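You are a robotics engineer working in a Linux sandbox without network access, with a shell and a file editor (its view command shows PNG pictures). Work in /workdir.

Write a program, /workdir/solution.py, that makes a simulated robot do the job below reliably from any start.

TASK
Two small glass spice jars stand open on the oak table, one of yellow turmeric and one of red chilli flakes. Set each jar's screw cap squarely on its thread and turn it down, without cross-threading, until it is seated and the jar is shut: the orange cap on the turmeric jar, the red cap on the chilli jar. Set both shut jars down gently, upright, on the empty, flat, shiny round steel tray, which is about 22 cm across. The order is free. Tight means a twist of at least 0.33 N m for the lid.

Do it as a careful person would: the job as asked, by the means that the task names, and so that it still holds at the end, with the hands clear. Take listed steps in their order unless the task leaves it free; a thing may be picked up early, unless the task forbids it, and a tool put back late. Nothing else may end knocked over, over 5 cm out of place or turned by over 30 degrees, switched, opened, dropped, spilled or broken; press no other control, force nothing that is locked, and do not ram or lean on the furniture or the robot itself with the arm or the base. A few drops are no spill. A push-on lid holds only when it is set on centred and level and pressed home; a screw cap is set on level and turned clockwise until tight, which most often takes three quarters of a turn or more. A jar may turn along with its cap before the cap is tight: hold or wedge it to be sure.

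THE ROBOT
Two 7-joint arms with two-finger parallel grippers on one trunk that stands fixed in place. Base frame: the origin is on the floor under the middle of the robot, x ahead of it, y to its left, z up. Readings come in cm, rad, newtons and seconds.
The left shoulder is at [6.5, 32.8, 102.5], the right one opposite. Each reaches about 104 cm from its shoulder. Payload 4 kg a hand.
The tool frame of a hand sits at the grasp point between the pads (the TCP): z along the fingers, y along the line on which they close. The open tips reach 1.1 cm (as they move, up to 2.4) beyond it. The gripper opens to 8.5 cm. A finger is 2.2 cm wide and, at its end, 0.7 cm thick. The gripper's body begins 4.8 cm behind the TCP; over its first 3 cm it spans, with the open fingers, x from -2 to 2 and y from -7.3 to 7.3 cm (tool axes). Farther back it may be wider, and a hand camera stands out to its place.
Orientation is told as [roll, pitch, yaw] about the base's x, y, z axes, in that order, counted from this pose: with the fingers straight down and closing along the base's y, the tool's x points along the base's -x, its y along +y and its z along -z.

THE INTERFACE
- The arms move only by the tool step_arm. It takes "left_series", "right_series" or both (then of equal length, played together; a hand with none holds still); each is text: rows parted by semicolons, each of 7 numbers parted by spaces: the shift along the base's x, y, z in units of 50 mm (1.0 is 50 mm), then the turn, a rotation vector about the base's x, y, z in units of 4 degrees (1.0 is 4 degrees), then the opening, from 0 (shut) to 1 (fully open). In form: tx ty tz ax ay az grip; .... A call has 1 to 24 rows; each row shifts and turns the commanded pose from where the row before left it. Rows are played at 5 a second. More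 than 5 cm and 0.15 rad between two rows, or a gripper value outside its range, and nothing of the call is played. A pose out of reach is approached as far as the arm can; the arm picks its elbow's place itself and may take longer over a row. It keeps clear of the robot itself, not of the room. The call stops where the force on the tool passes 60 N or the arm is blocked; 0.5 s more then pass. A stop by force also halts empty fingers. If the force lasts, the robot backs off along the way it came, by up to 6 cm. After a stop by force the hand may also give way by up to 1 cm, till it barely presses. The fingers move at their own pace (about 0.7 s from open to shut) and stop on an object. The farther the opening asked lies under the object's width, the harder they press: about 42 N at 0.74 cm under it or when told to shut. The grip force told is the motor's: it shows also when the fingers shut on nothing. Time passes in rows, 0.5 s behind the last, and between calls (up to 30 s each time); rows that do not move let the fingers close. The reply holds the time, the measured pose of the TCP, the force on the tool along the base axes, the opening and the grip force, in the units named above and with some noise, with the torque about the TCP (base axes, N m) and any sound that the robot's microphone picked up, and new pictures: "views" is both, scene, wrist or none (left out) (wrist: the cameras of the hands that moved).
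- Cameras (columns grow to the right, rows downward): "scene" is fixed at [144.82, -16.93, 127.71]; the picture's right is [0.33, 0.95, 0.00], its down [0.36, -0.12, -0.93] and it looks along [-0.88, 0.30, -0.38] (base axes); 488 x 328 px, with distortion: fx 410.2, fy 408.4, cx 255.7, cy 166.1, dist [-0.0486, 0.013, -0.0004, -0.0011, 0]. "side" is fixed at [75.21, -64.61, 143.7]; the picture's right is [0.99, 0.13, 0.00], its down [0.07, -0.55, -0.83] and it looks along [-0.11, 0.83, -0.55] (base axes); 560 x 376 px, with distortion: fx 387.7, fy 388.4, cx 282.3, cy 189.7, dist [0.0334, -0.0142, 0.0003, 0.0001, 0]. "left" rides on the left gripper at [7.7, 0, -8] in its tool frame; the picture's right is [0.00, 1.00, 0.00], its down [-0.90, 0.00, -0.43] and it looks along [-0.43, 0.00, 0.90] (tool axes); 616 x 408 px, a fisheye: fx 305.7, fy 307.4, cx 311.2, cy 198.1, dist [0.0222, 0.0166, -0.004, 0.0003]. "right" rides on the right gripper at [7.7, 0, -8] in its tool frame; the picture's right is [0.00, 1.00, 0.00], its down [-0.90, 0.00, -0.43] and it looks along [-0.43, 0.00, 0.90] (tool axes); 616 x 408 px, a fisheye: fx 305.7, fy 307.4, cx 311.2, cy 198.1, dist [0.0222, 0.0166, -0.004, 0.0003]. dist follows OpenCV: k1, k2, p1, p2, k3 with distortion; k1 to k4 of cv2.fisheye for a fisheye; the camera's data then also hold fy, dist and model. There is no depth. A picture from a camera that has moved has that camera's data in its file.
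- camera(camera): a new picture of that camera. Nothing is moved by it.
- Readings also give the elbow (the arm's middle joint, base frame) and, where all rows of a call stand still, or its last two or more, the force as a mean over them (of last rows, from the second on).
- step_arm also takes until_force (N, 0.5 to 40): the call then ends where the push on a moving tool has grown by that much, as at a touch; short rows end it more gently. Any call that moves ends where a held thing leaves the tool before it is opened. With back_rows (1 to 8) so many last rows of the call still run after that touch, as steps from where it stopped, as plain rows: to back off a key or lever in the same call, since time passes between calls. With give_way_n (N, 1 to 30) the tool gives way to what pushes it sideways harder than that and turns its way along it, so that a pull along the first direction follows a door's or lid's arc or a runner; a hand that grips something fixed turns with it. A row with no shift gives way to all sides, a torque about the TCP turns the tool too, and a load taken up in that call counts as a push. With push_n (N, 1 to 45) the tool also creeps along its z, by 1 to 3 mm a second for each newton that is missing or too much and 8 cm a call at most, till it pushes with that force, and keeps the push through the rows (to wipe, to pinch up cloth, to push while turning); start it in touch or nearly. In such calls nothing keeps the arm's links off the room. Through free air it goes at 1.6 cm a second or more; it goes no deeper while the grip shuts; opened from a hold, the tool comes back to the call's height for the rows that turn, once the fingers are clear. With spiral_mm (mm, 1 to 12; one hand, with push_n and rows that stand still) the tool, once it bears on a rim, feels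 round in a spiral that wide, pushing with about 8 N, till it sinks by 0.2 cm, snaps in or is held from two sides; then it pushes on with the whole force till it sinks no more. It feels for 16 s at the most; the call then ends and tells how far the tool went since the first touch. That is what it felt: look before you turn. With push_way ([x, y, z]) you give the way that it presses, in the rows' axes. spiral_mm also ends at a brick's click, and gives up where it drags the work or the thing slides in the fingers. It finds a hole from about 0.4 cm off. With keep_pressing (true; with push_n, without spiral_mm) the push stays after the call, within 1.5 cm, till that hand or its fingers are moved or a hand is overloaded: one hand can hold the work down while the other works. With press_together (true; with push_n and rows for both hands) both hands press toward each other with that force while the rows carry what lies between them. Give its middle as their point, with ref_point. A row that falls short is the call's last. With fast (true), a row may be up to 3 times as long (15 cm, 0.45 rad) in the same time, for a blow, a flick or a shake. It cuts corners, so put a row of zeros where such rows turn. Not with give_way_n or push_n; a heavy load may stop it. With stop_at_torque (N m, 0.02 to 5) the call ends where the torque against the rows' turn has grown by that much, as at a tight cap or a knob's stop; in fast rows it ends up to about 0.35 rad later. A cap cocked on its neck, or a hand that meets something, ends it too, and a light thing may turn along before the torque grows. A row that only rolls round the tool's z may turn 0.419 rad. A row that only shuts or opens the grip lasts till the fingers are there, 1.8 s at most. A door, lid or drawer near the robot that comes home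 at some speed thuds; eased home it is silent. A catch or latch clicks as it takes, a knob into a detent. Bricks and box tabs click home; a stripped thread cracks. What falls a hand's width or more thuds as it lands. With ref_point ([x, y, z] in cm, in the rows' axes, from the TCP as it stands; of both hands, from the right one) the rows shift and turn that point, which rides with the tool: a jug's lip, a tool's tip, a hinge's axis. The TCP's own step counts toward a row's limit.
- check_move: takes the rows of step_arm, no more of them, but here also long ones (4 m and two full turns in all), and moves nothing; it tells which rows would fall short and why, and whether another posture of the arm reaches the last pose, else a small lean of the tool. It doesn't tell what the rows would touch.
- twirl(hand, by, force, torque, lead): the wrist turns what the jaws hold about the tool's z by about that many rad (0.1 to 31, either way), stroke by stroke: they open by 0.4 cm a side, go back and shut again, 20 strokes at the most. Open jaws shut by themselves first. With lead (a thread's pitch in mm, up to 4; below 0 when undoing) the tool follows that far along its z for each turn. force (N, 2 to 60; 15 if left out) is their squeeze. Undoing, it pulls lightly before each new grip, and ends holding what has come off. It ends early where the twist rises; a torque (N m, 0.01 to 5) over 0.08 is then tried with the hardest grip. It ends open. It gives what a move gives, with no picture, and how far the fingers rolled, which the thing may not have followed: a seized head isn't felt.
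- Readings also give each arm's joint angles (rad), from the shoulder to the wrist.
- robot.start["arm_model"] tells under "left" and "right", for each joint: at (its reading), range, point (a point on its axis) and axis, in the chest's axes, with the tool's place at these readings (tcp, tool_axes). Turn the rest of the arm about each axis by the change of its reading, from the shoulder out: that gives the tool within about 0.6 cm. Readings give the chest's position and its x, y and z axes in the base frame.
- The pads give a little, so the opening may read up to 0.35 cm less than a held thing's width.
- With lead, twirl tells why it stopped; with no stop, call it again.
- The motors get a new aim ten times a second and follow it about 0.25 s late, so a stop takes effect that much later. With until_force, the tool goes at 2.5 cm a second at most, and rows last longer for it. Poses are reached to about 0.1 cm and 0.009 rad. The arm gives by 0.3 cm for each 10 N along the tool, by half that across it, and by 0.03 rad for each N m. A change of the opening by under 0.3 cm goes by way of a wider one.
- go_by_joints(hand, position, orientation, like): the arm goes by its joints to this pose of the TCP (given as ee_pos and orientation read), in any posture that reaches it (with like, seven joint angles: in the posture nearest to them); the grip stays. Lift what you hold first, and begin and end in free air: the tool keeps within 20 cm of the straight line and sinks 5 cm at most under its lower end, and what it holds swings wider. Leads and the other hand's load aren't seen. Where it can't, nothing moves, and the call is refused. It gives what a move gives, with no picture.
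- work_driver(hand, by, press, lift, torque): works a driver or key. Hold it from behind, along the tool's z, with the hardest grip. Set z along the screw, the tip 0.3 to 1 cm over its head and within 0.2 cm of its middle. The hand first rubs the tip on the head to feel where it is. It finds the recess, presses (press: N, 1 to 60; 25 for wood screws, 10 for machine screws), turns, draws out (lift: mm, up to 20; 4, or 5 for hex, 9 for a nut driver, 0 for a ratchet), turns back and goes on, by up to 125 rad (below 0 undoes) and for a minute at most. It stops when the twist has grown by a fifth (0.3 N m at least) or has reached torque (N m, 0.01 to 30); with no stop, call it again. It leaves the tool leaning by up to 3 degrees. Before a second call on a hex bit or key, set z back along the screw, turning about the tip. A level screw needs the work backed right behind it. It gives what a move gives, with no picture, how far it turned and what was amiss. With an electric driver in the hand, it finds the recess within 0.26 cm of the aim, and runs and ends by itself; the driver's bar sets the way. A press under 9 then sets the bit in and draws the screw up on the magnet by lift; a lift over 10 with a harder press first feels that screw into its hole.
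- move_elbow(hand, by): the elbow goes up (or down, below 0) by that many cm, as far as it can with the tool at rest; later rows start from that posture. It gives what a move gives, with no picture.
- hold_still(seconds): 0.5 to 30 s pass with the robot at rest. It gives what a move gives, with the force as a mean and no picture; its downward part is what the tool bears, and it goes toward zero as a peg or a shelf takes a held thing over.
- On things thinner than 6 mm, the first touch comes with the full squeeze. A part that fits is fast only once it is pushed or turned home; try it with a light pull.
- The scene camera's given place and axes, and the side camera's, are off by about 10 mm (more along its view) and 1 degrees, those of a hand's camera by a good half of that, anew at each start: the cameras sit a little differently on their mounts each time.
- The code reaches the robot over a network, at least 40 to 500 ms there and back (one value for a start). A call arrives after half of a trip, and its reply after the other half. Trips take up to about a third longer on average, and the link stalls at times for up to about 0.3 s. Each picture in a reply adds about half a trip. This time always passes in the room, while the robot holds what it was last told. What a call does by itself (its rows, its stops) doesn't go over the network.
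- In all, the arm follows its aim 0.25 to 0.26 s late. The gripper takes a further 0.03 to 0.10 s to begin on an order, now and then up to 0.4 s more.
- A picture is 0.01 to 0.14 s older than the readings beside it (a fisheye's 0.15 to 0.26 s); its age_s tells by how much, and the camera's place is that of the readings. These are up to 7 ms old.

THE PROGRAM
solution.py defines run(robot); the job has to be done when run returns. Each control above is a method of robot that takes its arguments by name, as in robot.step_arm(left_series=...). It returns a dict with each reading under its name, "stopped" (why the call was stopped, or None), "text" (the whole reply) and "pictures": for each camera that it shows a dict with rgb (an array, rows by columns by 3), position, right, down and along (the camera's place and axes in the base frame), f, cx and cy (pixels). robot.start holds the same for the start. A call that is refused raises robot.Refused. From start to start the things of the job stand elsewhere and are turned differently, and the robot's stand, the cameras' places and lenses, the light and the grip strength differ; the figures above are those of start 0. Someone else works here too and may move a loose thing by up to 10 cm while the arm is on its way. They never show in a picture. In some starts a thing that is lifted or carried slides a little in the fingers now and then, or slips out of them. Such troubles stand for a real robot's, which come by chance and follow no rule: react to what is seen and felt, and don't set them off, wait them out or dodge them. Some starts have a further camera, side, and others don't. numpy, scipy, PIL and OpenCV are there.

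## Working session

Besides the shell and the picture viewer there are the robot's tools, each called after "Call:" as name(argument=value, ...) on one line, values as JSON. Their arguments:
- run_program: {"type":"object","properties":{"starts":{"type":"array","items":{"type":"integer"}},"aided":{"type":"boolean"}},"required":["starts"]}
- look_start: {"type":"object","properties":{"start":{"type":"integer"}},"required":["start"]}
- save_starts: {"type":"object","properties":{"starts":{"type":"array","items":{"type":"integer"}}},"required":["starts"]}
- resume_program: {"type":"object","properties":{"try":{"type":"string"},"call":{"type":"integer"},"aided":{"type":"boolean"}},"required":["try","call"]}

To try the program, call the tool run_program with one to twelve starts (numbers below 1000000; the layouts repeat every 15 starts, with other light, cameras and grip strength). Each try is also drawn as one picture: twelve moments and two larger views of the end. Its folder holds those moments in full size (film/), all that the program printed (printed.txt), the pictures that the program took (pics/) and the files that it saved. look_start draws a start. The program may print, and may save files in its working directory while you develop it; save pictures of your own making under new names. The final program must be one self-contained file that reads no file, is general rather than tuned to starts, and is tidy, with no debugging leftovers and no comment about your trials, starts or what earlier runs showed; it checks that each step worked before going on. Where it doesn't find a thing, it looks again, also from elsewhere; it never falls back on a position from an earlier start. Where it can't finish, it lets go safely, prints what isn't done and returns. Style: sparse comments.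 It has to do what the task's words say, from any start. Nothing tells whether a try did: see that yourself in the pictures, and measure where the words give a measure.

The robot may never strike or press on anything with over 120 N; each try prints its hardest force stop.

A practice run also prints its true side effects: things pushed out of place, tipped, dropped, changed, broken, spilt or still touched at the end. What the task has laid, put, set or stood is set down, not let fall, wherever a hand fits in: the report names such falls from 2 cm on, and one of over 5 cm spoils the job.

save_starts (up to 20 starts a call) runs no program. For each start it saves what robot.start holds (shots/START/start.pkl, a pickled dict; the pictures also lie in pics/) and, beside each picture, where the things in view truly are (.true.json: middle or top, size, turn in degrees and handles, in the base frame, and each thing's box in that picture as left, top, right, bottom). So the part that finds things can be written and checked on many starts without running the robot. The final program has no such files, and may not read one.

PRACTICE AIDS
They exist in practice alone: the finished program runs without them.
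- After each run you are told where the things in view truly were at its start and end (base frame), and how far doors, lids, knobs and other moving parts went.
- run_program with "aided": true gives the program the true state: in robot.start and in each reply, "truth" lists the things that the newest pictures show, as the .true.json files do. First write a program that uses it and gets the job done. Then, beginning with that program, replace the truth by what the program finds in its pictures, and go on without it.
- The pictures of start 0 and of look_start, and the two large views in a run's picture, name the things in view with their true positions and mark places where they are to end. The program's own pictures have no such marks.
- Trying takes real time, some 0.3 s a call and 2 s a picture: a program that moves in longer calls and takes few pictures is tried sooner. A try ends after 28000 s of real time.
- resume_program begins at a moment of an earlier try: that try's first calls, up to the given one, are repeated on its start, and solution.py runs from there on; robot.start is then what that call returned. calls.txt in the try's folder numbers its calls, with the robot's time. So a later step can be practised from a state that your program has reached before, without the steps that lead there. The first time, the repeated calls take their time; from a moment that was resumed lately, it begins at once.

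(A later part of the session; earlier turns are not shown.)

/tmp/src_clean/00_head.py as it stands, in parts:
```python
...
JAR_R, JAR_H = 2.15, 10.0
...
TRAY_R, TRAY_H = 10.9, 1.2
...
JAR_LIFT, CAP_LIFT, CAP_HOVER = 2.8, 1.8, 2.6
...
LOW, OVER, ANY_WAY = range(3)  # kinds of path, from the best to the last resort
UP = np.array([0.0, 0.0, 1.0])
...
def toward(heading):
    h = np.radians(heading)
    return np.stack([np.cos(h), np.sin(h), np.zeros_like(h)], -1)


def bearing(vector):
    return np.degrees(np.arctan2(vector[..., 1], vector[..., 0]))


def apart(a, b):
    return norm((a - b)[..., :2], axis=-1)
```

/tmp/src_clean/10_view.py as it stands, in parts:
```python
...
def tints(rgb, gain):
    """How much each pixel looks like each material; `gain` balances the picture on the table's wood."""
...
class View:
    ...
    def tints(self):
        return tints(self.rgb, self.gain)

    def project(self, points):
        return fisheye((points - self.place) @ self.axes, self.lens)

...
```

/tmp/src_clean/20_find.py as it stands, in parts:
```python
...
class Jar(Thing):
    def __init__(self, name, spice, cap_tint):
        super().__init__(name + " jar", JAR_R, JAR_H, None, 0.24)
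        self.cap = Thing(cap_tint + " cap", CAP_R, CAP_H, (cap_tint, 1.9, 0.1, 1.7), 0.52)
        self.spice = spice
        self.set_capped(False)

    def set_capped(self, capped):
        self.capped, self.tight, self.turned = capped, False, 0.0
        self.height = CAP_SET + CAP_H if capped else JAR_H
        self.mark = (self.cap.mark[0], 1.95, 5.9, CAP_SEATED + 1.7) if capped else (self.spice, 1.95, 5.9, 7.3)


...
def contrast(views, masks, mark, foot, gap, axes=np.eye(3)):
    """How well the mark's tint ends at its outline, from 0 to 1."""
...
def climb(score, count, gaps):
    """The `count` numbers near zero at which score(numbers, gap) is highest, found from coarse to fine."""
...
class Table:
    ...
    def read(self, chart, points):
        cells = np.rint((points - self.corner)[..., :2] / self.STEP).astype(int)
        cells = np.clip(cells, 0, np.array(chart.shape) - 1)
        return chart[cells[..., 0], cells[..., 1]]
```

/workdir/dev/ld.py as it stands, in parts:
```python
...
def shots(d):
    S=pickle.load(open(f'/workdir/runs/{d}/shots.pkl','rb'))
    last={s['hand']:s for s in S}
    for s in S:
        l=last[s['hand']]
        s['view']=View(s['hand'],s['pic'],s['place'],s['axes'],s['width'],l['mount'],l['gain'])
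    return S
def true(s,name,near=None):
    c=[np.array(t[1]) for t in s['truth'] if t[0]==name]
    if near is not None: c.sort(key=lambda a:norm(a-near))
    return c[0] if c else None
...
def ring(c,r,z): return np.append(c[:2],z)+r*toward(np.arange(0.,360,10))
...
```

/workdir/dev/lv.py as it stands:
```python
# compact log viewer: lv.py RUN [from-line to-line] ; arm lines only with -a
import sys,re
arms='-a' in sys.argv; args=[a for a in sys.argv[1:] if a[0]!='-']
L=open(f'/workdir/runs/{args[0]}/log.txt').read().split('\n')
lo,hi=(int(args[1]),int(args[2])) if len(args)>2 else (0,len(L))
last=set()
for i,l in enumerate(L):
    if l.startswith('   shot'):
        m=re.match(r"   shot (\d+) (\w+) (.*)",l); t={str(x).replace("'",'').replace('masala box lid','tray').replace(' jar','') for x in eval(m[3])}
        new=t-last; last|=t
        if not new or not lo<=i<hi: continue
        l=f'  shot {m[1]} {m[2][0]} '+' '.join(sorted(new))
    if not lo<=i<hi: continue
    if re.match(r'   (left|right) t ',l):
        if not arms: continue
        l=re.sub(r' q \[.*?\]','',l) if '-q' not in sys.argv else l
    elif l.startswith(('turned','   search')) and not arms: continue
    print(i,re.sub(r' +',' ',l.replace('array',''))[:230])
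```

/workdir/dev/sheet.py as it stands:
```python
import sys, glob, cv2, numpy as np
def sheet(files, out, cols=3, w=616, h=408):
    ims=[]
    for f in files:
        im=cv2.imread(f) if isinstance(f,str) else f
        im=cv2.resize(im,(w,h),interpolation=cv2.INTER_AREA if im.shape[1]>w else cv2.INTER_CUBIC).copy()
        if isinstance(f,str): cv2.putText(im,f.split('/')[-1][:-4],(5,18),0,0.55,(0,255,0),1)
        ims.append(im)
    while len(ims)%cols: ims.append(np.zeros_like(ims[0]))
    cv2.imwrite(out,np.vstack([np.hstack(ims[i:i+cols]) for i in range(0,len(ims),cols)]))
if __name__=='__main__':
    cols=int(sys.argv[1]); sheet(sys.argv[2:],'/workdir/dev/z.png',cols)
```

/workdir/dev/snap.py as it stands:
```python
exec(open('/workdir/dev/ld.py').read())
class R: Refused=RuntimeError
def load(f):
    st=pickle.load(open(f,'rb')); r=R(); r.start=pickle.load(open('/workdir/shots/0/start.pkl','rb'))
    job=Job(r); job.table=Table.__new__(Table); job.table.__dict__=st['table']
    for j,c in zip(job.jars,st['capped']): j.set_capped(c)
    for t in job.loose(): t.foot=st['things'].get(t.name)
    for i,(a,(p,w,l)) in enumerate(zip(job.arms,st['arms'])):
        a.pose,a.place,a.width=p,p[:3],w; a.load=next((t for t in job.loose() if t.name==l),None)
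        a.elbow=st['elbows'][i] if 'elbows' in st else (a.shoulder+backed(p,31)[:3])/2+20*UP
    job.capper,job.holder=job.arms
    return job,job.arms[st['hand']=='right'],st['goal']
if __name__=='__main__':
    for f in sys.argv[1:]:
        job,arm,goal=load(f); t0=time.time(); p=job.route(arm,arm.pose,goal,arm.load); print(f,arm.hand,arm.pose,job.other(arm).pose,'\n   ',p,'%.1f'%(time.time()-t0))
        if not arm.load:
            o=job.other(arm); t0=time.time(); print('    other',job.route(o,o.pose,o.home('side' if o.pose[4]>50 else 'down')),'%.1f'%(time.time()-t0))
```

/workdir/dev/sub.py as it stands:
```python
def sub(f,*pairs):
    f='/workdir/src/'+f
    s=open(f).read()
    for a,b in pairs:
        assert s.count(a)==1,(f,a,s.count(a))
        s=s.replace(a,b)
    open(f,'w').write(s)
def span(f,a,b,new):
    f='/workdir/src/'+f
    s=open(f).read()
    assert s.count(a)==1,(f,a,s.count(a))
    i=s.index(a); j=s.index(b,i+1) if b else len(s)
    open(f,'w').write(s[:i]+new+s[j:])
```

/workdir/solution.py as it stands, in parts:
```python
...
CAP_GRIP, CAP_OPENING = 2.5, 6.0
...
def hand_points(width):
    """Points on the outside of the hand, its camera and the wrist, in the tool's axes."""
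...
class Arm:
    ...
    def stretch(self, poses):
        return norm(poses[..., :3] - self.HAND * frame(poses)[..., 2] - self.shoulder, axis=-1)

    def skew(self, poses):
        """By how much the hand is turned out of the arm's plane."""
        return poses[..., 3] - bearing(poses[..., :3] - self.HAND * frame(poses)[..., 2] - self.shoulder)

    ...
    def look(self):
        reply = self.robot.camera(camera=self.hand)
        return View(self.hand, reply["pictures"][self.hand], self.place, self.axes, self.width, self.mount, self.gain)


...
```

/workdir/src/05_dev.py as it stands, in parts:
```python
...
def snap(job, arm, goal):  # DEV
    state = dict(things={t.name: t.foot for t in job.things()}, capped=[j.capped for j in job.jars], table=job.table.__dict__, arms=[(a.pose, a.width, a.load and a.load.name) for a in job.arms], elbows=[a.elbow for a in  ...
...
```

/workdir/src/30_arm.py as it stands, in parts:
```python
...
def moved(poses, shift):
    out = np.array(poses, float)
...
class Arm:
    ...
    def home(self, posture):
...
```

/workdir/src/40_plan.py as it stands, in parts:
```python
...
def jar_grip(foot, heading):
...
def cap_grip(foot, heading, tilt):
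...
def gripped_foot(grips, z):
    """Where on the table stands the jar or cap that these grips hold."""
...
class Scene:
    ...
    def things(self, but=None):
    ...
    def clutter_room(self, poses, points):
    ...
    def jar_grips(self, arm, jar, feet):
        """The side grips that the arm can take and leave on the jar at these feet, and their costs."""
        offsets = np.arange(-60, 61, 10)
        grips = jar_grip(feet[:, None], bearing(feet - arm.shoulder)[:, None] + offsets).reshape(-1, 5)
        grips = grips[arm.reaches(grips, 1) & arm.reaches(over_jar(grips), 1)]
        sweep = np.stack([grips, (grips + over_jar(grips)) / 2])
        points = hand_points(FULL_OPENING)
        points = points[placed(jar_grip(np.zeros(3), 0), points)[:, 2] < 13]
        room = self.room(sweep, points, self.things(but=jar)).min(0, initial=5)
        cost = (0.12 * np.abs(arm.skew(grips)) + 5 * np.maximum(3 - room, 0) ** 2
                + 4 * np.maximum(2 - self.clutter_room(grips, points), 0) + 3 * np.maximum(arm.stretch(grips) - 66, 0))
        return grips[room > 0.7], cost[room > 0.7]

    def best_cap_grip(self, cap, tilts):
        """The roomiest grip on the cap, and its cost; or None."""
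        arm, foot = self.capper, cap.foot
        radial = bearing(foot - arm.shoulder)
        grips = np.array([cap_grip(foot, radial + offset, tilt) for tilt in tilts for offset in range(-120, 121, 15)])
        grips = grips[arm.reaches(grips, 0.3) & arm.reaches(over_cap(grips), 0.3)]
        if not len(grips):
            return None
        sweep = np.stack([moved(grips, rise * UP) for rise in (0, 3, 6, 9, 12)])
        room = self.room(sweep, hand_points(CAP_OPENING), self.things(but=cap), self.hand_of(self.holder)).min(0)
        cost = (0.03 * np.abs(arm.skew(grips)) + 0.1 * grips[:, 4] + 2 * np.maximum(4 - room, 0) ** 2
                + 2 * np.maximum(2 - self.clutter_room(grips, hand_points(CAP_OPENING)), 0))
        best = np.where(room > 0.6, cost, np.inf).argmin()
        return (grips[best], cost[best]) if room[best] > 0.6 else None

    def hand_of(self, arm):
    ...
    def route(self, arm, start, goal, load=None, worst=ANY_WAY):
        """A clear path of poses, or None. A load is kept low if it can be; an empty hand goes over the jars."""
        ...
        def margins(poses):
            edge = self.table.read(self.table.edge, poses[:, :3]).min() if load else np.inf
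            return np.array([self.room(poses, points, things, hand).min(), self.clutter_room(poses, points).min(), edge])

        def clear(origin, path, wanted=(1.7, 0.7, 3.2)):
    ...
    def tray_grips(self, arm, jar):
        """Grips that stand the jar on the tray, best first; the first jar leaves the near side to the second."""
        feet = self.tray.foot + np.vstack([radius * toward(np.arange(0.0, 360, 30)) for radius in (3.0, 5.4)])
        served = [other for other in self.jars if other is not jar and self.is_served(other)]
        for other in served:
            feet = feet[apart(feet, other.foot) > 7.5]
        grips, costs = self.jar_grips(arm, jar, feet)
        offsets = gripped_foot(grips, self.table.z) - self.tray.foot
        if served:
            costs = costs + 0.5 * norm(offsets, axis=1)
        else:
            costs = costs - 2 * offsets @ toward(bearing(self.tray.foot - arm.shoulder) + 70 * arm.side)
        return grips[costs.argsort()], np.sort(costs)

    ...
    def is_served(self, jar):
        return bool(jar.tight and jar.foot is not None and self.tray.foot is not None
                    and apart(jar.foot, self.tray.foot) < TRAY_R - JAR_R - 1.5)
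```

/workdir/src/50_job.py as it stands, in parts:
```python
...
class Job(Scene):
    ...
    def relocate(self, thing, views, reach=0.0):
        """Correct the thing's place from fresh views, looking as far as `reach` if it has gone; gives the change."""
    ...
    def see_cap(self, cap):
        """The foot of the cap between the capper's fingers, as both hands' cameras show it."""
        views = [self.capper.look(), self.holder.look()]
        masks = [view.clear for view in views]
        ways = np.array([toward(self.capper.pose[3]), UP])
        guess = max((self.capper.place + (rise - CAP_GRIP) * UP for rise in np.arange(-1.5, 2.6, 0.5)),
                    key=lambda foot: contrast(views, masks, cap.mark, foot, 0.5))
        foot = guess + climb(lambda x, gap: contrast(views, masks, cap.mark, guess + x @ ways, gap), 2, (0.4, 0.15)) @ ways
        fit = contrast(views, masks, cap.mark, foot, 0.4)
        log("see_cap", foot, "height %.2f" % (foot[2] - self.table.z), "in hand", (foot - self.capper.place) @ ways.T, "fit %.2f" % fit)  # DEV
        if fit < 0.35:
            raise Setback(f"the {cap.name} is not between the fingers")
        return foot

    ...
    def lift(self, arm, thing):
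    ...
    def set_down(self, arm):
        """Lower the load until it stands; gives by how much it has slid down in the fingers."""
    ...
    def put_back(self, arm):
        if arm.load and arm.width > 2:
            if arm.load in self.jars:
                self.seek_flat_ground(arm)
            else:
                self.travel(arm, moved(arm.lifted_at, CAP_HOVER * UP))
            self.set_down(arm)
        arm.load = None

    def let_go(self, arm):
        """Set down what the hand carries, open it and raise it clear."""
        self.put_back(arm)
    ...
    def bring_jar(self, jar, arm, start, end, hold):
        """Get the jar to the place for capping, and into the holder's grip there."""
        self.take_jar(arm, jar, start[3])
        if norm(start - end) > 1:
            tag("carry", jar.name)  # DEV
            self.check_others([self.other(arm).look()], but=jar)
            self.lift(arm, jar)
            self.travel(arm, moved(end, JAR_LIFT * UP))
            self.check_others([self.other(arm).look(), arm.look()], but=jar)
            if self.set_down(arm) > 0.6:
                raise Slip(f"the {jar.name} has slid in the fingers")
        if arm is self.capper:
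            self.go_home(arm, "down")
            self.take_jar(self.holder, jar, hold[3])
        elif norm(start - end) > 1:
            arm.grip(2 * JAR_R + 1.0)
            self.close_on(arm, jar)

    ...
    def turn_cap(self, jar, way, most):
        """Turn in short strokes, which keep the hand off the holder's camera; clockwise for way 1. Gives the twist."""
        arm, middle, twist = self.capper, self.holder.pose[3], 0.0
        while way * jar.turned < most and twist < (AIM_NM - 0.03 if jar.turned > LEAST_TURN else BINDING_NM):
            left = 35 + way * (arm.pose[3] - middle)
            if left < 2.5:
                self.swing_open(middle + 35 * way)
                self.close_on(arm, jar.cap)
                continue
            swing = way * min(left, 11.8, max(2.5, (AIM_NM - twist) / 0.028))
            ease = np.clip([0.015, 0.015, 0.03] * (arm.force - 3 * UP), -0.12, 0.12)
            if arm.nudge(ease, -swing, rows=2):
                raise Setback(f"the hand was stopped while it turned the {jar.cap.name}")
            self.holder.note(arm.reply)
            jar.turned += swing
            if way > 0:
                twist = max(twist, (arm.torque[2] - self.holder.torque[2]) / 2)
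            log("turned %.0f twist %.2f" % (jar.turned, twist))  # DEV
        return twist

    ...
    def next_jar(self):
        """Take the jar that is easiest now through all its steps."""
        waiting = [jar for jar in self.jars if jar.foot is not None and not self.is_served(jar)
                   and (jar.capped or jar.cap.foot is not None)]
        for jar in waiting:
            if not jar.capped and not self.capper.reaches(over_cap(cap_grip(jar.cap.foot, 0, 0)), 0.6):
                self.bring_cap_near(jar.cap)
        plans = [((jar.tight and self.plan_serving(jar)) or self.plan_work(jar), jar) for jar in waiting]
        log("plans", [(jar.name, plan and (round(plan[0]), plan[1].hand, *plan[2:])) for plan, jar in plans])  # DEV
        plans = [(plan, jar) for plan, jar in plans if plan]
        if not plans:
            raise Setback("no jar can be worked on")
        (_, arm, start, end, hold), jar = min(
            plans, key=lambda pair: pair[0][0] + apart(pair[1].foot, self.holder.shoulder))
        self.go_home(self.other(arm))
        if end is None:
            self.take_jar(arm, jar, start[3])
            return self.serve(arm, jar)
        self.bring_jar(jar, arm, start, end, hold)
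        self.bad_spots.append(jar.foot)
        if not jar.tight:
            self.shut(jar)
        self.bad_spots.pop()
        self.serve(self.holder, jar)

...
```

```bash
cd /workdir && python3 - <<'EOF'
import json
t=json.load(open('shots/0/pics/000_scene.true.json')) if __import__('os').path.exists('shots/0/pics/000_scene.true.json') else None
if t is None:
    import glob; print(glob.glob('shots/0/**',recursive=True)[:20])
else:
    for x in (t if isinstance(t,list) else t.get('things',t)):
        if 'masala box lid' in str(x): print(x)
EOF
cat > /tmp/e6.py <<'EOF'
exec(open('dev/sub.py').read())
span('40_plan.py', "        feet = self.tray.foot + np.vstack([radius * toward(np.arange(0.0, 360, 30))", "        return grips[costs.argsort()], np.sort(costs)", '''        served = next((other for other in self.jars if other is not jar and self.is_served(other)), None)
        rings = (3.0, 5.4, 6.8) if served else (3.0, 5.4)
        feet = self.tray.foot + np.vstack([radius * toward(np.arange(0.0, 360, 30)) for radius in rings])
        grips, costs = self.jar_grips(arm, jar, feet[apart(feet, served.foot) > 6.3] if served else feet)
        feet = gripped_foot(grips, self.table.z)
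        if served:
            costs += 0.02 * apart(feet, self.tray.foot) ** 3 + 4 * np.maximum(7.5 - apart(feet, served.foot), 0)
        else:
            costs -= 2 * (feet - self.tray.foot) @ toward(bearing(self.tray.foot - arm.shoulder) + 70 * arm.side)
''')
sub('40_plan.py', ("apart(jar.foot, self.tray.foot) < TRAY_R - JAR_R - 1.5)","apart(jar.foot, self.tray.foot) < TRAY_R - JAR_R - 0.9)"))
EOF
python3 /tmp/e6.py; grep -n "def tray_grips" -A16 src/40_plan.py
cat > /tmp/t9.py <<'EOF'
exec(open('/workdir/dev/snap.py').read().split("if __name__")[0])
job,arm,goal=load('runs/018_start35/snap358.pkl')
rng=np.random.default_rng(1); arm=job.holder; z=job.table.z
job.capper.pose=job.capper.home('down'); job.capper.elbow=job.capper.shoulder+[20,10,35]
for j in job.jars: j.set_capped(True); j.tight=True
bad=0
for k in range(60):
    job.tray.foot=np.array([rng.uniform(63,82),rng.uniform(-32,-5),z])
    r=7.8*np.sqrt(rng.uniform()) if k%4 else rng.uniform(0,1.5); a=rng.uniform(0,360)
    job.jars[0].foot=job.tray.foot+r*toward(a)
    jar=job.jars[1]; jar.foot=np.array([64,18.,z]); arm.pose=moved(jar_grip(jar.foot,38),JAR_LIFT*UP); arm.width=4.2
    t0=time.time(); g,c=job.tray_grips(arm,jar); ends=moved(g[:10],JAR_LIFT*UP)
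    res=next(((i,worst) for worst in (LOW,OVER) for i,end in enumerate(ends) if job.route(arm,arm.pose,end,jar,worst)),None)
    if res is None or res[1] or time.time()-t0>3 or k<6: print(k,job.tray.foot[:2],'first',r*toward(a)[:2],len(g),res,res and (gripped_foot(g[res[0]],z)-job.tray.foot)[:2],'%.1fs'%(time.time()-t0))
EOF
python3 /tmp/t9.py
```

```text
{'name': 'masala box lid', 'centre': [79.1, -9.8, 85.6], 'size': [21.8, 21.8, 1.2], 'yaw': 91.0, 'tilt': 0, 'foot_top_z': [85.0, 86.2], 'box': [124, 216, 242, 287]}
260:    def tray_grips(self, arm, jar):
261-        """Grips that stand the jar on the tray, best first; the first jar leaves the near side to the second."""
262-        served = next((other for other in self.jars if other is not jar and self.is_served(other)), None)
263-        rings = (3.0, 5.4, 6.8) if served else (3.0, 5.4)
264-        feet = self.tray.foot + np.vstack([radius * toward(np.arange(0.0, 360, 30)) for radius in rings])
265-        grips, costs = self.jar_grips(arm, jar, feet[apart(feet, served.foot) > 6.3] if served else feet)
266-        feet = gripped_foot(grips, self.table.z)
267-        if served:
268-            costs += 0.02 * apart(feet, self.tray.foot) ** 3 + 4 * np.maximum(7.5 - apart(feet, served.foot), 0)
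269-        else:
270-            costs -= 2 * (feet - self.tray.foot) @ toward(bearing(self.tray.foot - arm.shoulder) + 70 * arm.side)
271-        return grips[costs.argsort()], np.sort(costs)
272-
273-    def plan_serving(self, jar):
274-        """Like plan_work, for a shut jar that can go straight to the tray."""
275-        plans = []
276-        for arm in self.arms:
0 [72.72 -6.34] first [ 0.21 -0.07] 29 (0, 0) [-6.8  0. ] 0.1s
1 [ 68.92 -20.57] first [-5.97  3.83] 32 (5, 0) [ 4.68 -2.7 ] 2.2s
2 [ 73.44 -31.26] first [-6.58 -1.61] 5 (0, 0) [3.4  5.89] 0.0s
3 [ 69.26 -10.71] first [-4.11  1.24] 8 (0, 1) [ 3.4  -5.89] 2.9s
4 [ 65.55 -21.12] first [-0.02  0.3 ] 14 (2, 0) [-6.8  0. ] 0.7s
5 [ 77.26 -24.43] first [ 5.39 -0.66] 153 (0, 0) [-3.  0.] 0.0s
23 [ 70.53 -31.84] first [-3.52  1.9 ] 2 (0, 1) [ 0.  -6.8] 1.4s
34 [74.34 -7.22] first [-6.48 -0.01] 11 (0, 1) [ 5.89 -3.4 ] 3.3s
42 [66.82 -5.32] first [-4.32  5.24] 77 (0, 1) [ 0.  -5.4] 3.3s
43 [ 75.19 -21.71] first [-4.82 -0.12] 0 None None 0.0s
46 [ 63.32 -23.81] first [-0.59  7.77] 81 (0, 1) [ 0. -3.] 4.2s
55 [66.01 -6.3 ] first [-3.06 -0.2 ] 0 None None 0.0s
57 [ 63.87 -27.28] first [-3.32 -0.79] 0 None None 0.0s
```

```bash
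cd /workdir && cat > /tmp/e7.py <<'EOF'
exec(open('dev/sub.py').read())
sub('20_find.py', ("""        self.spice = spice
""","""        self.spice, self.underway = spice, False
"""))
sub('50_job.py', ("""        self.lift(arm, jar)
        for _ in range(3):
            ends = moved(self.tray_grips(arm, jar)[0][:10], JAR_LIFT * UP)
            end = next((end for worst in (LOW, OVER) for end in ends if self.route(arm, arm.pose, end, jar, worst)), None)
            if end is None:
""","""        jar.underway = True
        self.lift(arm, jar)
        for _ in range(3):
            ends = itertools.product((LOW, OVER), moved(self.tray_grips(arm, jar)[0][:10], JAR_LIFT * UP))
            end = next((end for worst, end in ends if self.route(arm, arm.pose, end, jar, worst)), None)
            if end is None:
"""),
("""                self.set_down(arm)
                self.let_go(arm)
                self.relocate(jar, [arm.look(), free.look()])
""","""                self.set_down(arm)
                jar.underway = False
                self.let_go(arm)
                self.relocate(jar, [arm.look(), free.look()])
"""),
("""        waiting = [jar for jar in self.jars if jar.foot is not None and not self.is_served(jar)
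""","""        waiting = [jar for jar in self.jars if jar.foot is not None and (jar.underway or not self.is_served(jar))
"""),
("""        foot = guess + climb(lambda x, gap: contrast(views, masks, cap.mark, guess + x @ ways, gap), 2, (0.4, 0.15)) @ ways
""","""        shift = climb(lambda x, gap: contrast(views, masks, cap.mark, guess + x @ ways, gap), 2, (0.4, 0.15))
        foot = guess + shift @ ways
"""),
("""        \"\"\"Turn in short strokes, which keep the hand off the holder's camera; clockwise for way 1. Gives the twist.\"\"\"
""","""        \"\"\"Turn, clockwise for way 1, in strokes that keep clear of the holder's camera; gives the twist.\"\"\"
"""))
sub('40_plan.py', ("""            return np.array([self.room(poses, points, things, hand).min(), self.clutter_room(poses, points).min(), edge])
""","""            room = self.room(poses, points, things, hand).min()
            return np.array([room, self.clutter_room(poses, points).min(), edge])
"""),
("""        grips = np.array([cap_grip(foot, radial + offset, tilt) for tilt in tilts for offset in range(-120, 121, 15)])
""","""        grips = np.array([cap_grip(foot, radial + swing, tilt) for tilt in tilts for swing in range(-120, 121, 15)])
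"""),
("""        sweep = np.stack([moved(grips, rise * UP) for rise in (0, 3, 6, 9, 12)])
        room = self.room(sweep, hand_points(CAP_OPENING), self.things(but=cap), self.hand_of(self.holder)).min(0)
        cost = (0.03 * np.abs(arm.skew(grips)) + 0.1 * grips[:, 4] + 2 * np.maximum(4 - room, 0) ** 2
                + 2 * np.maximum(2 - self.clutter_room(grips, hand_points(CAP_OPENING)), 0))
""","""        sweep, points = np.stack([moved(grips, rise * UP) for rise in (0, 3, 6, 9, 12)]), hand_points(CAP_OPENING)
        room = self.room(sweep, points, self.things(but=cap), self.hand_of(self.holder)).min(0)
        cost = (0.03 * np.abs(arm.skew(grips)) + 0.1 * grips[:, 4] + 2 * np.maximum(4 - room, 0) ** 2
                + 2 * np.maximum(2 - self.clutter_room(grips, points), 0))
"""),
("""                + 4 * np.maximum(2 - self.clutter_room(grips, points), 0) + 3 * np.maximum(arm.stretch(grips) - 66, 0))
""","""                + 4 * np.maximum(2 - self.clutter_room(grips, points), 0)
                + 3 * np.maximum(arm.stretch(grips) - 66, 0))
"""))
s=open('src/10_view.py').read(); open('src/10_view.py','w').write('\n\n'+s)
EOF
python3 /tmp/e7.py && python3 dev/build.py final && awk 'length>119{print FILENAME": "FNR": "length}' solution.py; python3 dev/build.py
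```

```text
1342 lines
1387 lines
```

Call:
run_program(starts=[38,39,40,42,44,45,46,47,48,49,50,51], aided=true)

```text
start 38: the program ran to its end; ended at 492 s after 251 calls; force stops 0; side effects: none; picture: runs/020_start38/film.png
truly, at the start (base frame, cm): turmeric jar middle [63.8, 27.9, 90.0], turned 99.0 degrees; chilli jar middle [66.8, 4.1, 90.0], turned 18.0 degrees; masala box lid middle [78.9, -16.6, 85.6], turned 88.0 degrees; lid middle [73.0, 11.0, 85.9], turned -90.0 degrees
truly, at the end (base frame, cm): turmeric jar middle [84.1, -13.8, 90.2], turned 91.0 degrees; chilli jar middle [78.0, -19.4, 90.2], turned -4.0 degrees; masala box lid middle [78.9, -16.6, 85.6], turned 88.0 degrees; lid middle [78.0, -19.4, 94.7], turned 102.0 degrees
turmeric jar turned 264 twist 0.46
Trying again: there is no way to the tray
chilli jar turned 262 twist 0.46

start 39: the program ran to its end; ended at 379 s after 219 calls; force stops 0; side effects: none; picture: runs/020_start39/film.png
truly, at the start (base frame, cm): turmeric jar middle [79.7, 40.3, 90.0], turned 40.0 degrees; chilli jar middle [80.6, 13.6, 90.0], turned 171.0 degrees; masala box lid middle [68.9, -24.3, 85.6], turned -166.0 degrees; lid middle [68.0, 11.0, 85.9], turned -90.0 degrees
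truly, at the end (base frame, cm): turmeric jar middle [66.3, -24.7, 90.2], turned -22.0 degrees; chilli jar middle [72.0, -29.0, 90.2], turned 134.0 degrees; masala box lid middle [68.9, -24.3, 85.6], turned -166.0 degrees; lid middle [66.3, -24.7, 94.7], turned -30.0 degrees; lid middle [72.0, -29.0, 94.7], turned -10.0 degrees
chilli jar turned 262 twist 0.48
turmeric jar turned 264 twist 0.48

start 40: the program ran to its end; ended at 472 s after 218 calls; force stops 0; side effects: none; picture: runs/020_start40/film.png
truly, at the start (base frame, cm): turmeric jar middle [93.2, 2.2, 90.0], turned -101.0 degrees; chilli jar middle [86.8, -18.0, 90.0], turned -77.0 degrees; masala box lid middle [67.1, -16.7, 85.6], turned -78.0 degrees; lid middle [68.0, 6.0, 85.9], turned -90.0 degrees
truly, at the end (base frame, cm): turmeric jar middle [70.4, -21.5, 90.2], turned -114.0 degrees; chilli jar middle [62.2, -16.8, 90.2], turned -41.0 degrees; masala box lid middle [67.1, -16.7, 85.6], turned -78.0 degrees; lid middle [70.4, -21.5, 94.7], turned 32.0 degrees; lid middle [62.2, -16.8, 94.7], turned 83.0 degrees
turmeric jar turned 263 twist 0.46
chilli jar turned 262 twist 0.46

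start 42: the program ran to its end; ended at 452 s after 216 calls; force stops 0; side effects: none; picture: runs/020_start42/film.png
truly, at the start (base frame, cm): turmeric jar middle [72.9, -7.9, 90.0], turned 100.0 degrees; chilli jar middle [85.8, 12.6, 90.0], turned 72.0 degrees; masala box lid middle [68.5, -32.5, 85.6], turned 15.0 degrees; lid middle [68.0, 15.0, 85.9], turned -90.0 degrees; lid middle [68.0, 1.0, 85.9], turned -90.0 degrees
truly, at the end (base frame, cm): turmeric jar middle [71.5, -37.5, 90.2], turned 74.0 degrees; chilli jar middle [66.0, -32.8, 90.2], turned 45.0 degrees; masala box lid middle [68.5, -32.5, 85.6], turned 15.0 degrees; lid middle [66.0, -32.8, 94.7], turned 68.0 degrees; lid middle [71.5, -37.5, 94.7], turned 22.0 degrees
turmeric jar turned 263 twist 0.46
chilli jar turned 261 twist 0.46

start 44: the program ran to its end; ended at 437 s after 218 calls; force stops 0; side effects: none; picture: runs/020_start44/film.png
truly, at the start (base frame, cm): turmeric jar middle [86.7, 14.2, 90.0], turned 170.0 degrees; chilli jar middle [80.0, 22.9, 90.0], turned 27.0 degrees; masala box lid middle [69.9, -32.2, 85.6], turned -4.0 degrees; lid middle [68.0, 1.0, 85.9], turned -90.0 degrees; lid middle [68.0, 15.0, 85.9], turned -90.0 degrees
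truly, at the end (base frame, cm): turmeric jar middle [73.0, -37.3, 90.2], turned 126.0 degrees; chilli jar middle [67.2, -32.5, 90.2], turned -10.0 degrees; masala box lid middle [69.9, -32.2, 85.6], turned -4.0 degrees; lid middle [67.2, -32.5, 94.7], turned 83.0 degrees; lid middle [73.0, -37.3, 94.7], turned 66.0 degrees
turmeric jar turned 265 twist 0.48
chilli jar turned 264 twist 0.49

start 45: the program ran to its end; ended at 393 s after 215 calls; force stops 0; side effects: none; picture: runs/020_start45/film.png
truly, at the start (base frame, cm): turmeric jar middle [69.3, 40.6, 90.0], turned 144.0 degrees; chilli jar middle [89.9, 18.3, 90.0], turned 117.0 degrees; masala box lid middle [79.1, -9.8, 85.6], turned 91.0 degrees; lid middle [68.0, 20.0, 85.9], turned -90.0 degrees; lid middle [68.0, 6.0, 85.9], turned -90.0 degrees
truly, at the end (base frame, cm): turmeric jar middle [82.6, -14.8, 90.2], turned 109.0 degrees; chilli jar middle [76.5, -10.3, 90.2], turned 83.0 degrees; masala box lid middle [79.1, -9.8, 85.6], turned 91.0 degrees; lid middle [76.5, -10.3, 94.7], turned 31.0 degrees; lid middle [82.6, -14.8, 94.7], turned 65.0 degrees
turmeric jar turned 262 twist 0.45
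chilli jar turned 274 twist 0.48

start 46: the program ran to its end; ended at 386 s after 222 calls; force stops 0; side effects: none; picture: runs/020_start46/film.png
truly, at the start (base frame, cm): turmeric jar middle [72.6, 30.6, 90.0], turned -121.0 degrees; chilli jar middle [94.2, 1.0, 90.0], turned 27.0 degrees; masala box lid middle [71.9, -17.6, 85.6], turned -117.0 degrees; lid middle [68.0, 15.0, 85.9], turned -90.0 degrees; lid middle [68.0, 1.0, 85.9], turned -90.0 degrees
truly, at the end (base frame, cm): turmeric jar middle [74.9, -22.5, 90.2], turned -156.0 degrees; chilli jar middle [69.4, -17.9, 90.2], turned 10.0 degrees; masala box lid middle [71.9, -17.6, 85.6], turned -117.0 degrees; lid middle [74.9, -22.5, 94.7], turned 46.0 degrees; lid middle [69.4, -17.9, 94.7], turned 73.0 degrees
turmeric jar turned 267 twist 0.51
chilli jar turned 260 twist 0.45

start 47: the program ran to its end; ended at 457 s after 220 calls; force stops 0; side effects: none; picture: runs/020_start47/film.png
truly, at the start (base frame, cm): turmeric jar middle [78.9, 47.2, 90.0], turned 127.0 degrees; chilli jar middle [87.5, 1.2, 90.0], turned 13.0 degrees; masala box lid middle [66.5, -11.0, 85.6], turned 90.0 degrees; lid middle [68.0, 11.0, 85.9], turned -90.0 degrees; lid middle [68.0, 25.0, 85.9], turned -90.0 degrees
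truly, at the end (base frame, cm): turmeric jar middle [61.5, -11.0, 90.2], turned 80.0 degrees; chilli jar middle [69.7, -15.7, 90.2], turned 4.0 degrees; masala box lid middle [66.5, -11.0, 85.6], turned 90.0 degrees; lid middle [69.7, -15.7, 94.7], turned 74.0 degrees; lid middle [61.5, -11.0, 94.7], turned 8.0 degrees
chilli jar turned 264 twist 0.52
turmeric jar turned 266 twist 0.49

start 48: the program ran to its end; ended at 498 s after 282 calls; force stops 0; side effects: none; picture: runs/020_start48/film.png
truly, at the start (base frame, cm): turmeric jar middle [79.6, 25.7, 90.0], turned 112.0 degrees; chilli jar middle [81.3, 2.9, 90.0], turned 70.0 degrees; masala box lid middle [62.2, -15.4, 85.6], turned 171.0 degrees; lid middle [63.0, 6.0, 85.9], turned -90.0 degrees; lid middle [63.0, 20.0, 85.9], turned -90.0 degrees
truly, at the end (base frame, cm): turmeric jar middle [65.2, 6.0, 90.0], turned 108.0 degrees; chilli jar middle [65.5, -20.1, 90.2], turned 58.0 degrees; masala box lid middle [62.2, -15.4, 85.6], turned 171.0 degrees; lid middle [65.5, -20.1, 94.7], turned 65.0 degrees; wooden tikki presser middle [88.0, -33.5, 90.8], turned -90.0 degrees; round wooden board middle [93.0, -51.0, 86.0], turned -70.0 degrees; lid middle [65.2, 6.0, 94.5], turned -5.0 degrees
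chilli jar turned 261 twist 0.46
turmeric jar turned 268 twist 0.48
Trying again: the tray is not where it was
Trying again: the tray is not where it was
Trying again: the tray is not where it was
Trying again: the tray is not where it was
Not done: the turmeric jar is not on the tray

start 49: the program ran to its end; ended at 348 s after 209 calls; force stops 0; side effects: none; picture: runs/020_start49/film.png
truly, at the start (base frame, cm): turmeric jar middle [59.6, 34.0, 90.0], turned 11.0 degrees; chilli jar middle [76.8, 12.9, 90.0], turned -168.0 degrees; masala box lid middle [65.1, -19.0, 85.6], turned -164.0 degrees; lid middle [63.0, 6.0, 85.9], turned -90.0 degrees; lid middle [63.0, 20.0, 85.9], turned -90.0 degrees
truly, at the end (base frame, cm): turmeric jar middle [62.9, -14.3, 90.2], turned -25.0 degrees; chilli jar middle [67.9, -23.8, 90.2], turned 173.0 degrees; masala box lid middle [65.1, -19.0, 85.6], turned -164.0 degrees; lid middle [67.9, -23.8, 94.7], turned 6.0 degrees; lid middle [62.9, -14.3, 94.7], turned 36.0 degrees; wooden tikki presser middle [88.0, -33.5, 90.8], turned -90.0 degrees
chilli jar turned 261 twist 0.46
turmeric jar turned 267 twist 0.51

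start 50: the program ran to its end; ended at 438 s after 219 calls; force stops 0; side effects: none; picture: runs/020_start50/film.png
truly, at the start (base frame, cm): turmeric jar middle [75.7, 42.3, 90.0], turned 2.0 degrees; chilli jar middle [74.0, 11.2, 90.0], turned -102.0 degrees; masala box lid middle [69.8, -7.5, 85.6], turned 111.0 degrees; lid middle [68.0, 11.0, 85.9], turned -90.0 degrees
truly, at the end (base frame, cm): turmeric jar middle [65.6, -10.3, 90.2], turned -42.0 degrees; chilli jar middle [73.0, -12.4, 90.2], turned -118.0 degrees; masala box lid middle [69.8, -7.5, 85.6], turned 111.0 degrees; lid middle [65.6, -10.3, 94.7], turned 6.0 degrees; lid middle [73.0, -12.4, 94.7], turned 63.0 degrees
chilli jar turned 262 twist 0.48
turmeric jar turned 266 twist 0.47

start 51: the program ran to its end; ended at 406 s after 211 calls; force stops 0; side effects: none; picture: runs/020_start51/film.png
truly, at the start (base frame, cm): turmeric jar middle [58.8, 31.6, 90.0], turned 1.0 degrees; chilli jar middle [74.5, 15.2, 90.0], turned 14.0 degrees; masala box lid middle [63.7, -12.8, 85.6], turned -54.0 degrees; lid middle [63.0, 11.0, 85.9], turned -90.0 degrees; lid middle [63.0, 25.0, 85.9], turned -90.0 degrees
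truly, at the end (base frame, cm): turmeric jar middle [66.7, -17.7, 90.2], turned -35.0 degrees; chilli jar middle [61.4, -8.4, 90.2], turned -19.0 degrees; masala box lid middle [63.7, -12.8, 85.6], turned -54.0 degrees; lid middle [66.7, -17.7, 94.7], turned 32.0 degrees; lid middle [61.4, -8.4, 94.7], turned 67.0 degrees
turmeric jar turned 266 twist 0.51
chilli jar turned 266 twist 0.48
```

```bash
cd /workdir && python3 dev/lv.py 020_start48 -a | grep -n "tray\|SETBACK\|shot.* l " | cut -c1-170 | tail -50 | head -32; python3 dev/lv.py 020_start38 | grep -v "shot\|found" | cut -c1-260 | sed -n 12,60p
```

```text
161:173  shot 19 l (lid, [58.4, 14.1, 94.5], 75.0, 0)
167:181 relocate tray [ 62.24 -15.62 85.2 ] change [ 0.07 -0.13 0. ] fit 0.39
170:184  shot 22 l (chilli, [65.5, -20.3, 92.8], 57.0, 0) (lid, [65.5, -20.2, 97.3], 65.0, 0)
171:186 relocate tray [ 62.18 -15.62 85.2 ] change [-0.06 -0.01 0. ] fit 0.56
189:207  shot 28 l (turmeric, [79.7, 25.6, 90.0], 112.0, 0)
192:210  shot 29 l (turmeric, [64.6, 6.4, 92.7], 108.0, 1)
200:218  shot 31 l (turmeric, [64.6, 6.4, 90.0], 108.0, 0)
211:230  shot 33 l (lid, [64.5, 6.3, 97.4], -102.0, 0)
218:238  shot 35 l (lid, [64.6, 6.5, 94.8], -102.0, 0) (turmeric, [64.6, 6.4, 90.0], 109.0, 0)
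310:331  shot 37 l (lid, [64.6, 6.4, 94.5], -5.0, 0)
316:339 relocate tray [ 62.29 -15.62 85.2 ] change [0.11 0.01 0. ] fit 0.32
317:340  search tray [ 62.3 -15.62 85.2 ] 0.32
318:341 SETBACK the tray is not where it was
335:366  search tray [ 62.17 -15.47 85.2 ] 1.01
336:367  search tray [41.46 23.32 85.2 ] 0.17
337:368  search tray [41.48 33.94 85.2 ] 0.21
338:369  search tray [41.77 62.68 85.2 ] 0.11
339:370  search tray [ 41.34 -37.46 85.2 ] 0.16
340:371  search tray [41.45 5.41 85.2 ] 0.09
341:372  search tray [ 62.17 -15.47 85.2 ] 1.01
342:373 found tray [ 62.17 -15.47 85.2 ]
362:395  shot 50 l (lid, [64.8, 6.2, 94.5], -5.0, 0) (turmeric, [64.8, 6.2, 90.0], 108.0, 0)
363:396 relocate tray [ 62.32 -15.66 85.2 ] change [ 0.15 -0.19 0. ] fit 0.31
364:397  search tray [ 62.32 -15.66 85.2 ] 0.31
365:398 SETBACK the tray is not where it was
382:423  search tray [ 62.16 -15.51 85.2 ] 1.02
383:424  search tray [41.43 22.61 85.2 ] 0.17
384:425  search tray [41.5 40.88 85.2 ] 0.17
385:426  search tray [41.75 62.68 85.2 ] 0.11
386:427  search tray [ 41.34 -39.65 85.2 ] 0.14
387:428  search tray [41.44 21.39 85.2 ] 0.17
388:429  search tray [ 62.15 -15.51 85.2 ] 1.01
76 mouth [64.21 27.8 85.11] change [0.41 0.25 0. ] fit 0.49
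77 == take_cap orange cap cpu 11
80 relocate orange cap [73.24 25.07 85.11] change [ 0.03 -0.04 0. ] fit 0.91
83 == put_cap_on orange cap cpu 11
88 see_cap [64.16 27.98 96.42] height 11.31 in hand [ 0.15 -2.61] fit 0.61
91 cap height -0.10
94 see_cap [64.03 27.82 93.86] height 8.75 in hand [-0.01 -2.66] fit 0.64
95 == tighten turmeric jar cpu 11
184 see_cap [64.06 27.76 93.56] height 8.45 in hand [-0.04 -2.17] fit 0.75
185 == serve turmeric jar cpu 11
190 relocate tray [ 79.07 -16.73 85.11] change [-0.05 -0.1 0. ] fit 0.68
192 SETBACK there is no way to the tray
195 touched at 0.06
201 == survey cpu 21
245 plans [('turmeric jar', (21, 'left', ([ 64.69, 28. , 90.11, -15.46, 70. ]), None, None)), ('chilli jar', None)]
246 == take_jar turmeric jar cpu 35
251 relocate turmeric jar [64.7 27.94 85.11] change [-0.47 0.08 0. ] fit 0.74
254 relocate turmeric jar [64.63 27.99 85.11] change [-0.07 0.04 0. ] fit 0.54
257 == serve turmeric jar cpu 35
260 relocate tray [ 79.13 -16.45 85.11] change [-0.01 0.16 0. ] fit 0.73
266 relocate tray [ 79.1 -16.43 85.11] change [-0.02 0.02 0. ] fit 0.61
268 touched at 0.31
273 relocate turmeric jar [ 84.36 -13.74 85.11] change [ 0.61 -0.07 0. ] fit 0.64
275 plans [('chilli jar', (50, 'right', ([66.57, 3.81, 90.11, 31.73, 70. ]), ([69.66, 21.99, 90.11, 0.95, 70. ]), ([69.66, 21.99, 90.11, 0.95, 70. ])))]
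277 == take_jar chilli jar cpu 38
282 relocate chilli jar [66.62 3.8 85.11] change [-0.38 -0.28 0. ] fit 0.56
285 relocate chilli jar [66.65 3.78 85.11] change [ 0.03 -0.01 0. ] fit 0.57
288 == carry chilli jar cpu 38
295 touched at -0.02
298 == find_mouth chilli jar cpu 38
301 mouth [70.51 22.13 85.11] change [0.33 0.12 0. ] fit 0.50
302 == take_cap red cap cpu 38
305 relocate red cap [68.36 11.84 85.11] change [-0.02 -0.07 0. ] fit 0.91
308 == put_cap_on red cap cpu 38
313 see_cap [70.5 22.16 96.57] height 11.46 in hand [ 0.04 -2.51] fit 0.68
316 cap height -0.10
319 see_cap [70.24 22. 93.72] height 8.61 in hand [-0.19 -2.7 ] fit 0.37
320 == tighten chilli jar cpu 38
406 see_cap [70.27 21.98 93.47] height 8.35 in hand [-0.19 -2.2 ] fit 0.46
407 == serve chilli jar cpu 38
414 relocate tray [ 79.11 -16.84 85.11] change [ 0.01 -0.41 0. ] fit 0.66
419 relocate tray [ 79.11 -16.66 85.11] change [-0. 0.19 0. ] fit 0.60
421 touched at 0.19
426 relocate chilli jar [ 78.14 -19.48 85.11] change [ 0.34 -0.03 0. ] fit 0.75
429 == survey cpu 39
464 
```

```bash
cd /workdir && cat > /tmp/v2.py <<'EOF'
exec(open('dev/ld.py').read())
ims=[]
for d,tag,k in (('020_start48','serve turm',0),('020_start38','tighten chil',0)):
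    S=shots(d)
    s=[s for s in S if s['tag'].startswith(tag)][k]; v=s['view']
    ims.append(v.rgb[:,:,::-1].copy())
    if 'serve' in tag:
        im=cv2.cvtColor((v.tints['steel']*v.clear*255).astype(np.uint8),cv2.COLOR_GRAY2BGR)
        for x,y in v.project(ring(np.array([62.2,-15.4]),10.9,86.2)): cv2.circle(im,(int(x),int(y)),1,(0,0,255),-1)
        ims.append(im)
    else:
        s=[s for s in S if s['tag'].startswith('put_cap_on red')][3]; ims.append(s['view'].rgb[:,:,::-1].copy())
cv2.imwrite('/tmp/a.png',np.vstack([np.hstack(ims[:2]),np.hstack(ims[2:])]))
EOF
python3 /tmp/v2.py; grep -h "relocate tray" runs/01[7-9]*/log.txt runs/020*/log.txt | awk '{print $NF}' | sort -n | tr '\n' ' '; echo; grep -h "see_cap" runs/01[7-9]*/log.txt runs/020*/log.txt | awk '{print $NF}' | sort -n | head -12 | tr '\n' ' ';  echo; grep -h "relocate.*jar" runs/01[7-9]*/log.txt runs/020*/log.txt | awk '{print $NF}' | sort -n | head -30 | tr '\n' ' '
```

```text
0.31 0.31 0.31 0.32 0.36 0.36 0.37 0.38 0.38 0.39 0.39 0.41 0.42 0.42 0.42 0.43 0.43 0.43 0.44 0.44 0.44 0.45 0.45 0.46 0.46 0.47 0.47 0.48 0.48 0.48 0.48 0.49 0.49 0.49 0.49 0.49 0.49 0.50 0.50 0.50 0.50 0.50 0.50 0.51 0.51 0.51 0.51 0.51 0.51 0.51 0.51 0.52 0.52 0.52 0.52 0.52 0.52 0.53 0.53 0.53 0.53 0.53 0.54 0.54 0.54 0.54 0.54 0.55 0.55 0.56 0.56 0.56 0.57 0.57 0.58 0.58 0.59 0.59 0.59 0.59 0.60 0.60 0.60 0.61 0.61 0.61 0.62 0.62 0.62 0.63 0.63 0.63 0.63 0.64 0.65 0.65 0.66 0.68 0.68 0.68 0.69 0.69 0.71 0.73 0.73 
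0.37 0.44 0.46 0.47 0.48 0.50 0.51 0.51 0.51 0.51 0.52 0.54 
0.00 0.00 0.00 0.00 0.00 0.00 0.00 0.00 0.00 0.37 0.38 0.40 0.40 0.40 0.40 0.41 0.41 0.42 0.42 0.42 0.42 0.42 0.43 0.43 0.43 0.43 0.43 0.43 0.43 0.44 
```

View /tmp/a.png

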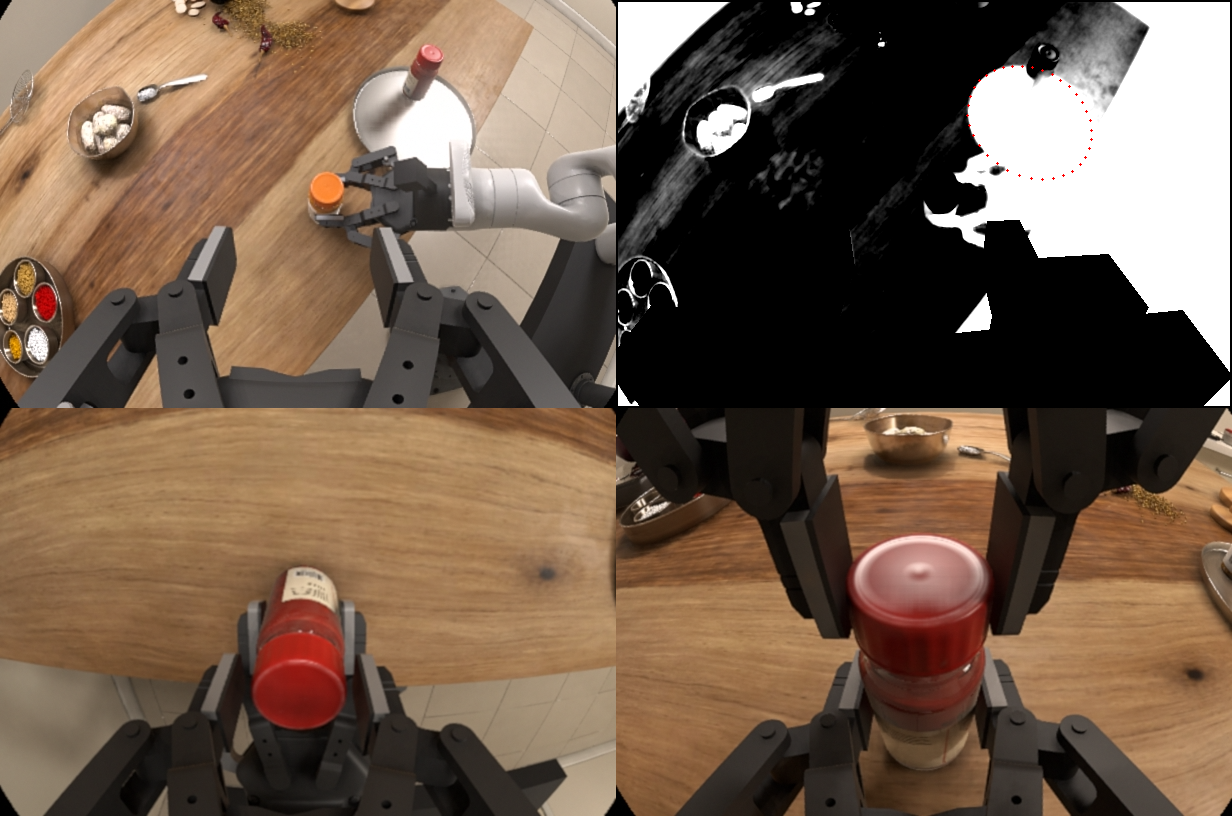

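```bash
cd /workdir && cat > /tmp/hi.py <<'EOF'
import re,glob
for f in sorted(glob.glob('runs/01[5-9]*/log.txt')+glob.glob('runs/02*/log.txt')):
    tag=''; hi=[]
    for l in open(f):
        if l.startswith('=='): tag=l[3:].split(' cpu')[0]
        m=re.match(r'\s+(left|right) t ([\d.]+) \[(.*?)\].* w ([\d.]+) ([\d.]+)',l)
        if m:
            p=list(map(float,m[3].split()))
            if p[4]>60 and float(m[5])>10 and p[2]>95.5: hi.append((tag,m[1],p[2]))
    if hi: print(f,hi)
EOF
python3 /tmp/hi.py; python3 dev/lv.py 020_start38 185 200 -a | cut -c1-120;  python3 dev/lv.py 020_start38 40 75 | grep -v shot | cut -c1-400
```

```text
runs/015_start23/log.txt [('serve turmeric jar', 'right', 98.49)]
185 == serve turmeric jar cpu 11
186  left t 161.0 [64.09 27.79 95.72 44.73 0.29] F [ 0.4 -0.2 0.9] T [-0.04 -0.02 0.02] w 6.04 0.0 
187  left t 162.6 [ 64.04 27.87 101.74 44.73 0.29] F [-0.7 0.3 -0.4] T [0. 0.03 0.03] w 6.04 0.1 
188  left t 167.2 [ 61.97 22.19 116.13 -44.57 41.83] F [-0.6 -0.7 -0.9] T [-0.03 0. 0. ] w 6.04 0.0 
190 relocate tray [ 79.07 -16.73 85.11] change [-0.05 -0.1 0. ] fit 0.68
191  right t 168.8 [63.46 27.21 92.99 46.65 70.42] F [ 0.6 0.3 -1.8] T [-0.03 -0.02 0. ] w 4.21 35.9 
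192 SETBACK there is no way to the tray
193  right t 180.7 [64.46 27.26 94.68 46.67 70.3 ] F [-0.1 0.9 -0.7] T [-0.04 0.04 0.01] w 4.21 35.6 
194  right t 185.0 [64.53 27.25 90.17 46.63 70.53] F [ 1. 0.4 -0.4] T [-0.01 -0.01 0.01] w 4.21 35.1 stopped in row 19 (
195 touched at 0.06
196  left t 188.1 [ 55.05 41.56 117.94 -0.01 41.83] F [ 0.3 -0.4 0.3] T [0.02 0.02 0.02] w 6.04 0.1 
197  right t 189.8 [64.52 27.24 90.15 46.63 70.48] F [-0.2 -0.6 -0.1] T [ 0. -0.01 0. ] w 8.51 0.1 
198  right t 191.9 [ 63.04 25.85 101.18 46.58 70.48] F [ 0.6 0. -0.1] T [0. 0.02 0.01] w 8.51 0.0 
199  right t 197.3 [ 64.14 -41.63 111.47 -0.01 70.07] F [ 0.3 0.2 -0.5] T [-0.02 0.01 -0.01] w 8.51 0.1 
45 found red cap [73.16 11.08 85.11]
46 == take_cap red cap cpu 9
49 relocate red cap [73.1 11.16 85.11] change [-0.05 0.08 0. ] fit 0.91
52 == bring_cap_near red cap cpu 9
56 touched at 0.16
60 plans [('turmeric jar', (28, 'right', ([63.73, 27.61, 90.11, 46.73, 70. ]), ([63.73, 27.61, 90.11, 46.73, 70. ]), ([63.73, 27.61, 90.11, 46.73, 70. ]))), ('chilli jar', None)]
61 == take_jar turmeric jar cpu 10
67 relocate turmeric jar [63.72 27.46 85.11] change [-0.35 -0.51 0. ] fit 0.54
70 relocate turmeric jar [63.8 27.56 85.11] change [0.08 0.1 0. ] fit 0.46
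73 == find_mouth turmeric jar cpu 11
```

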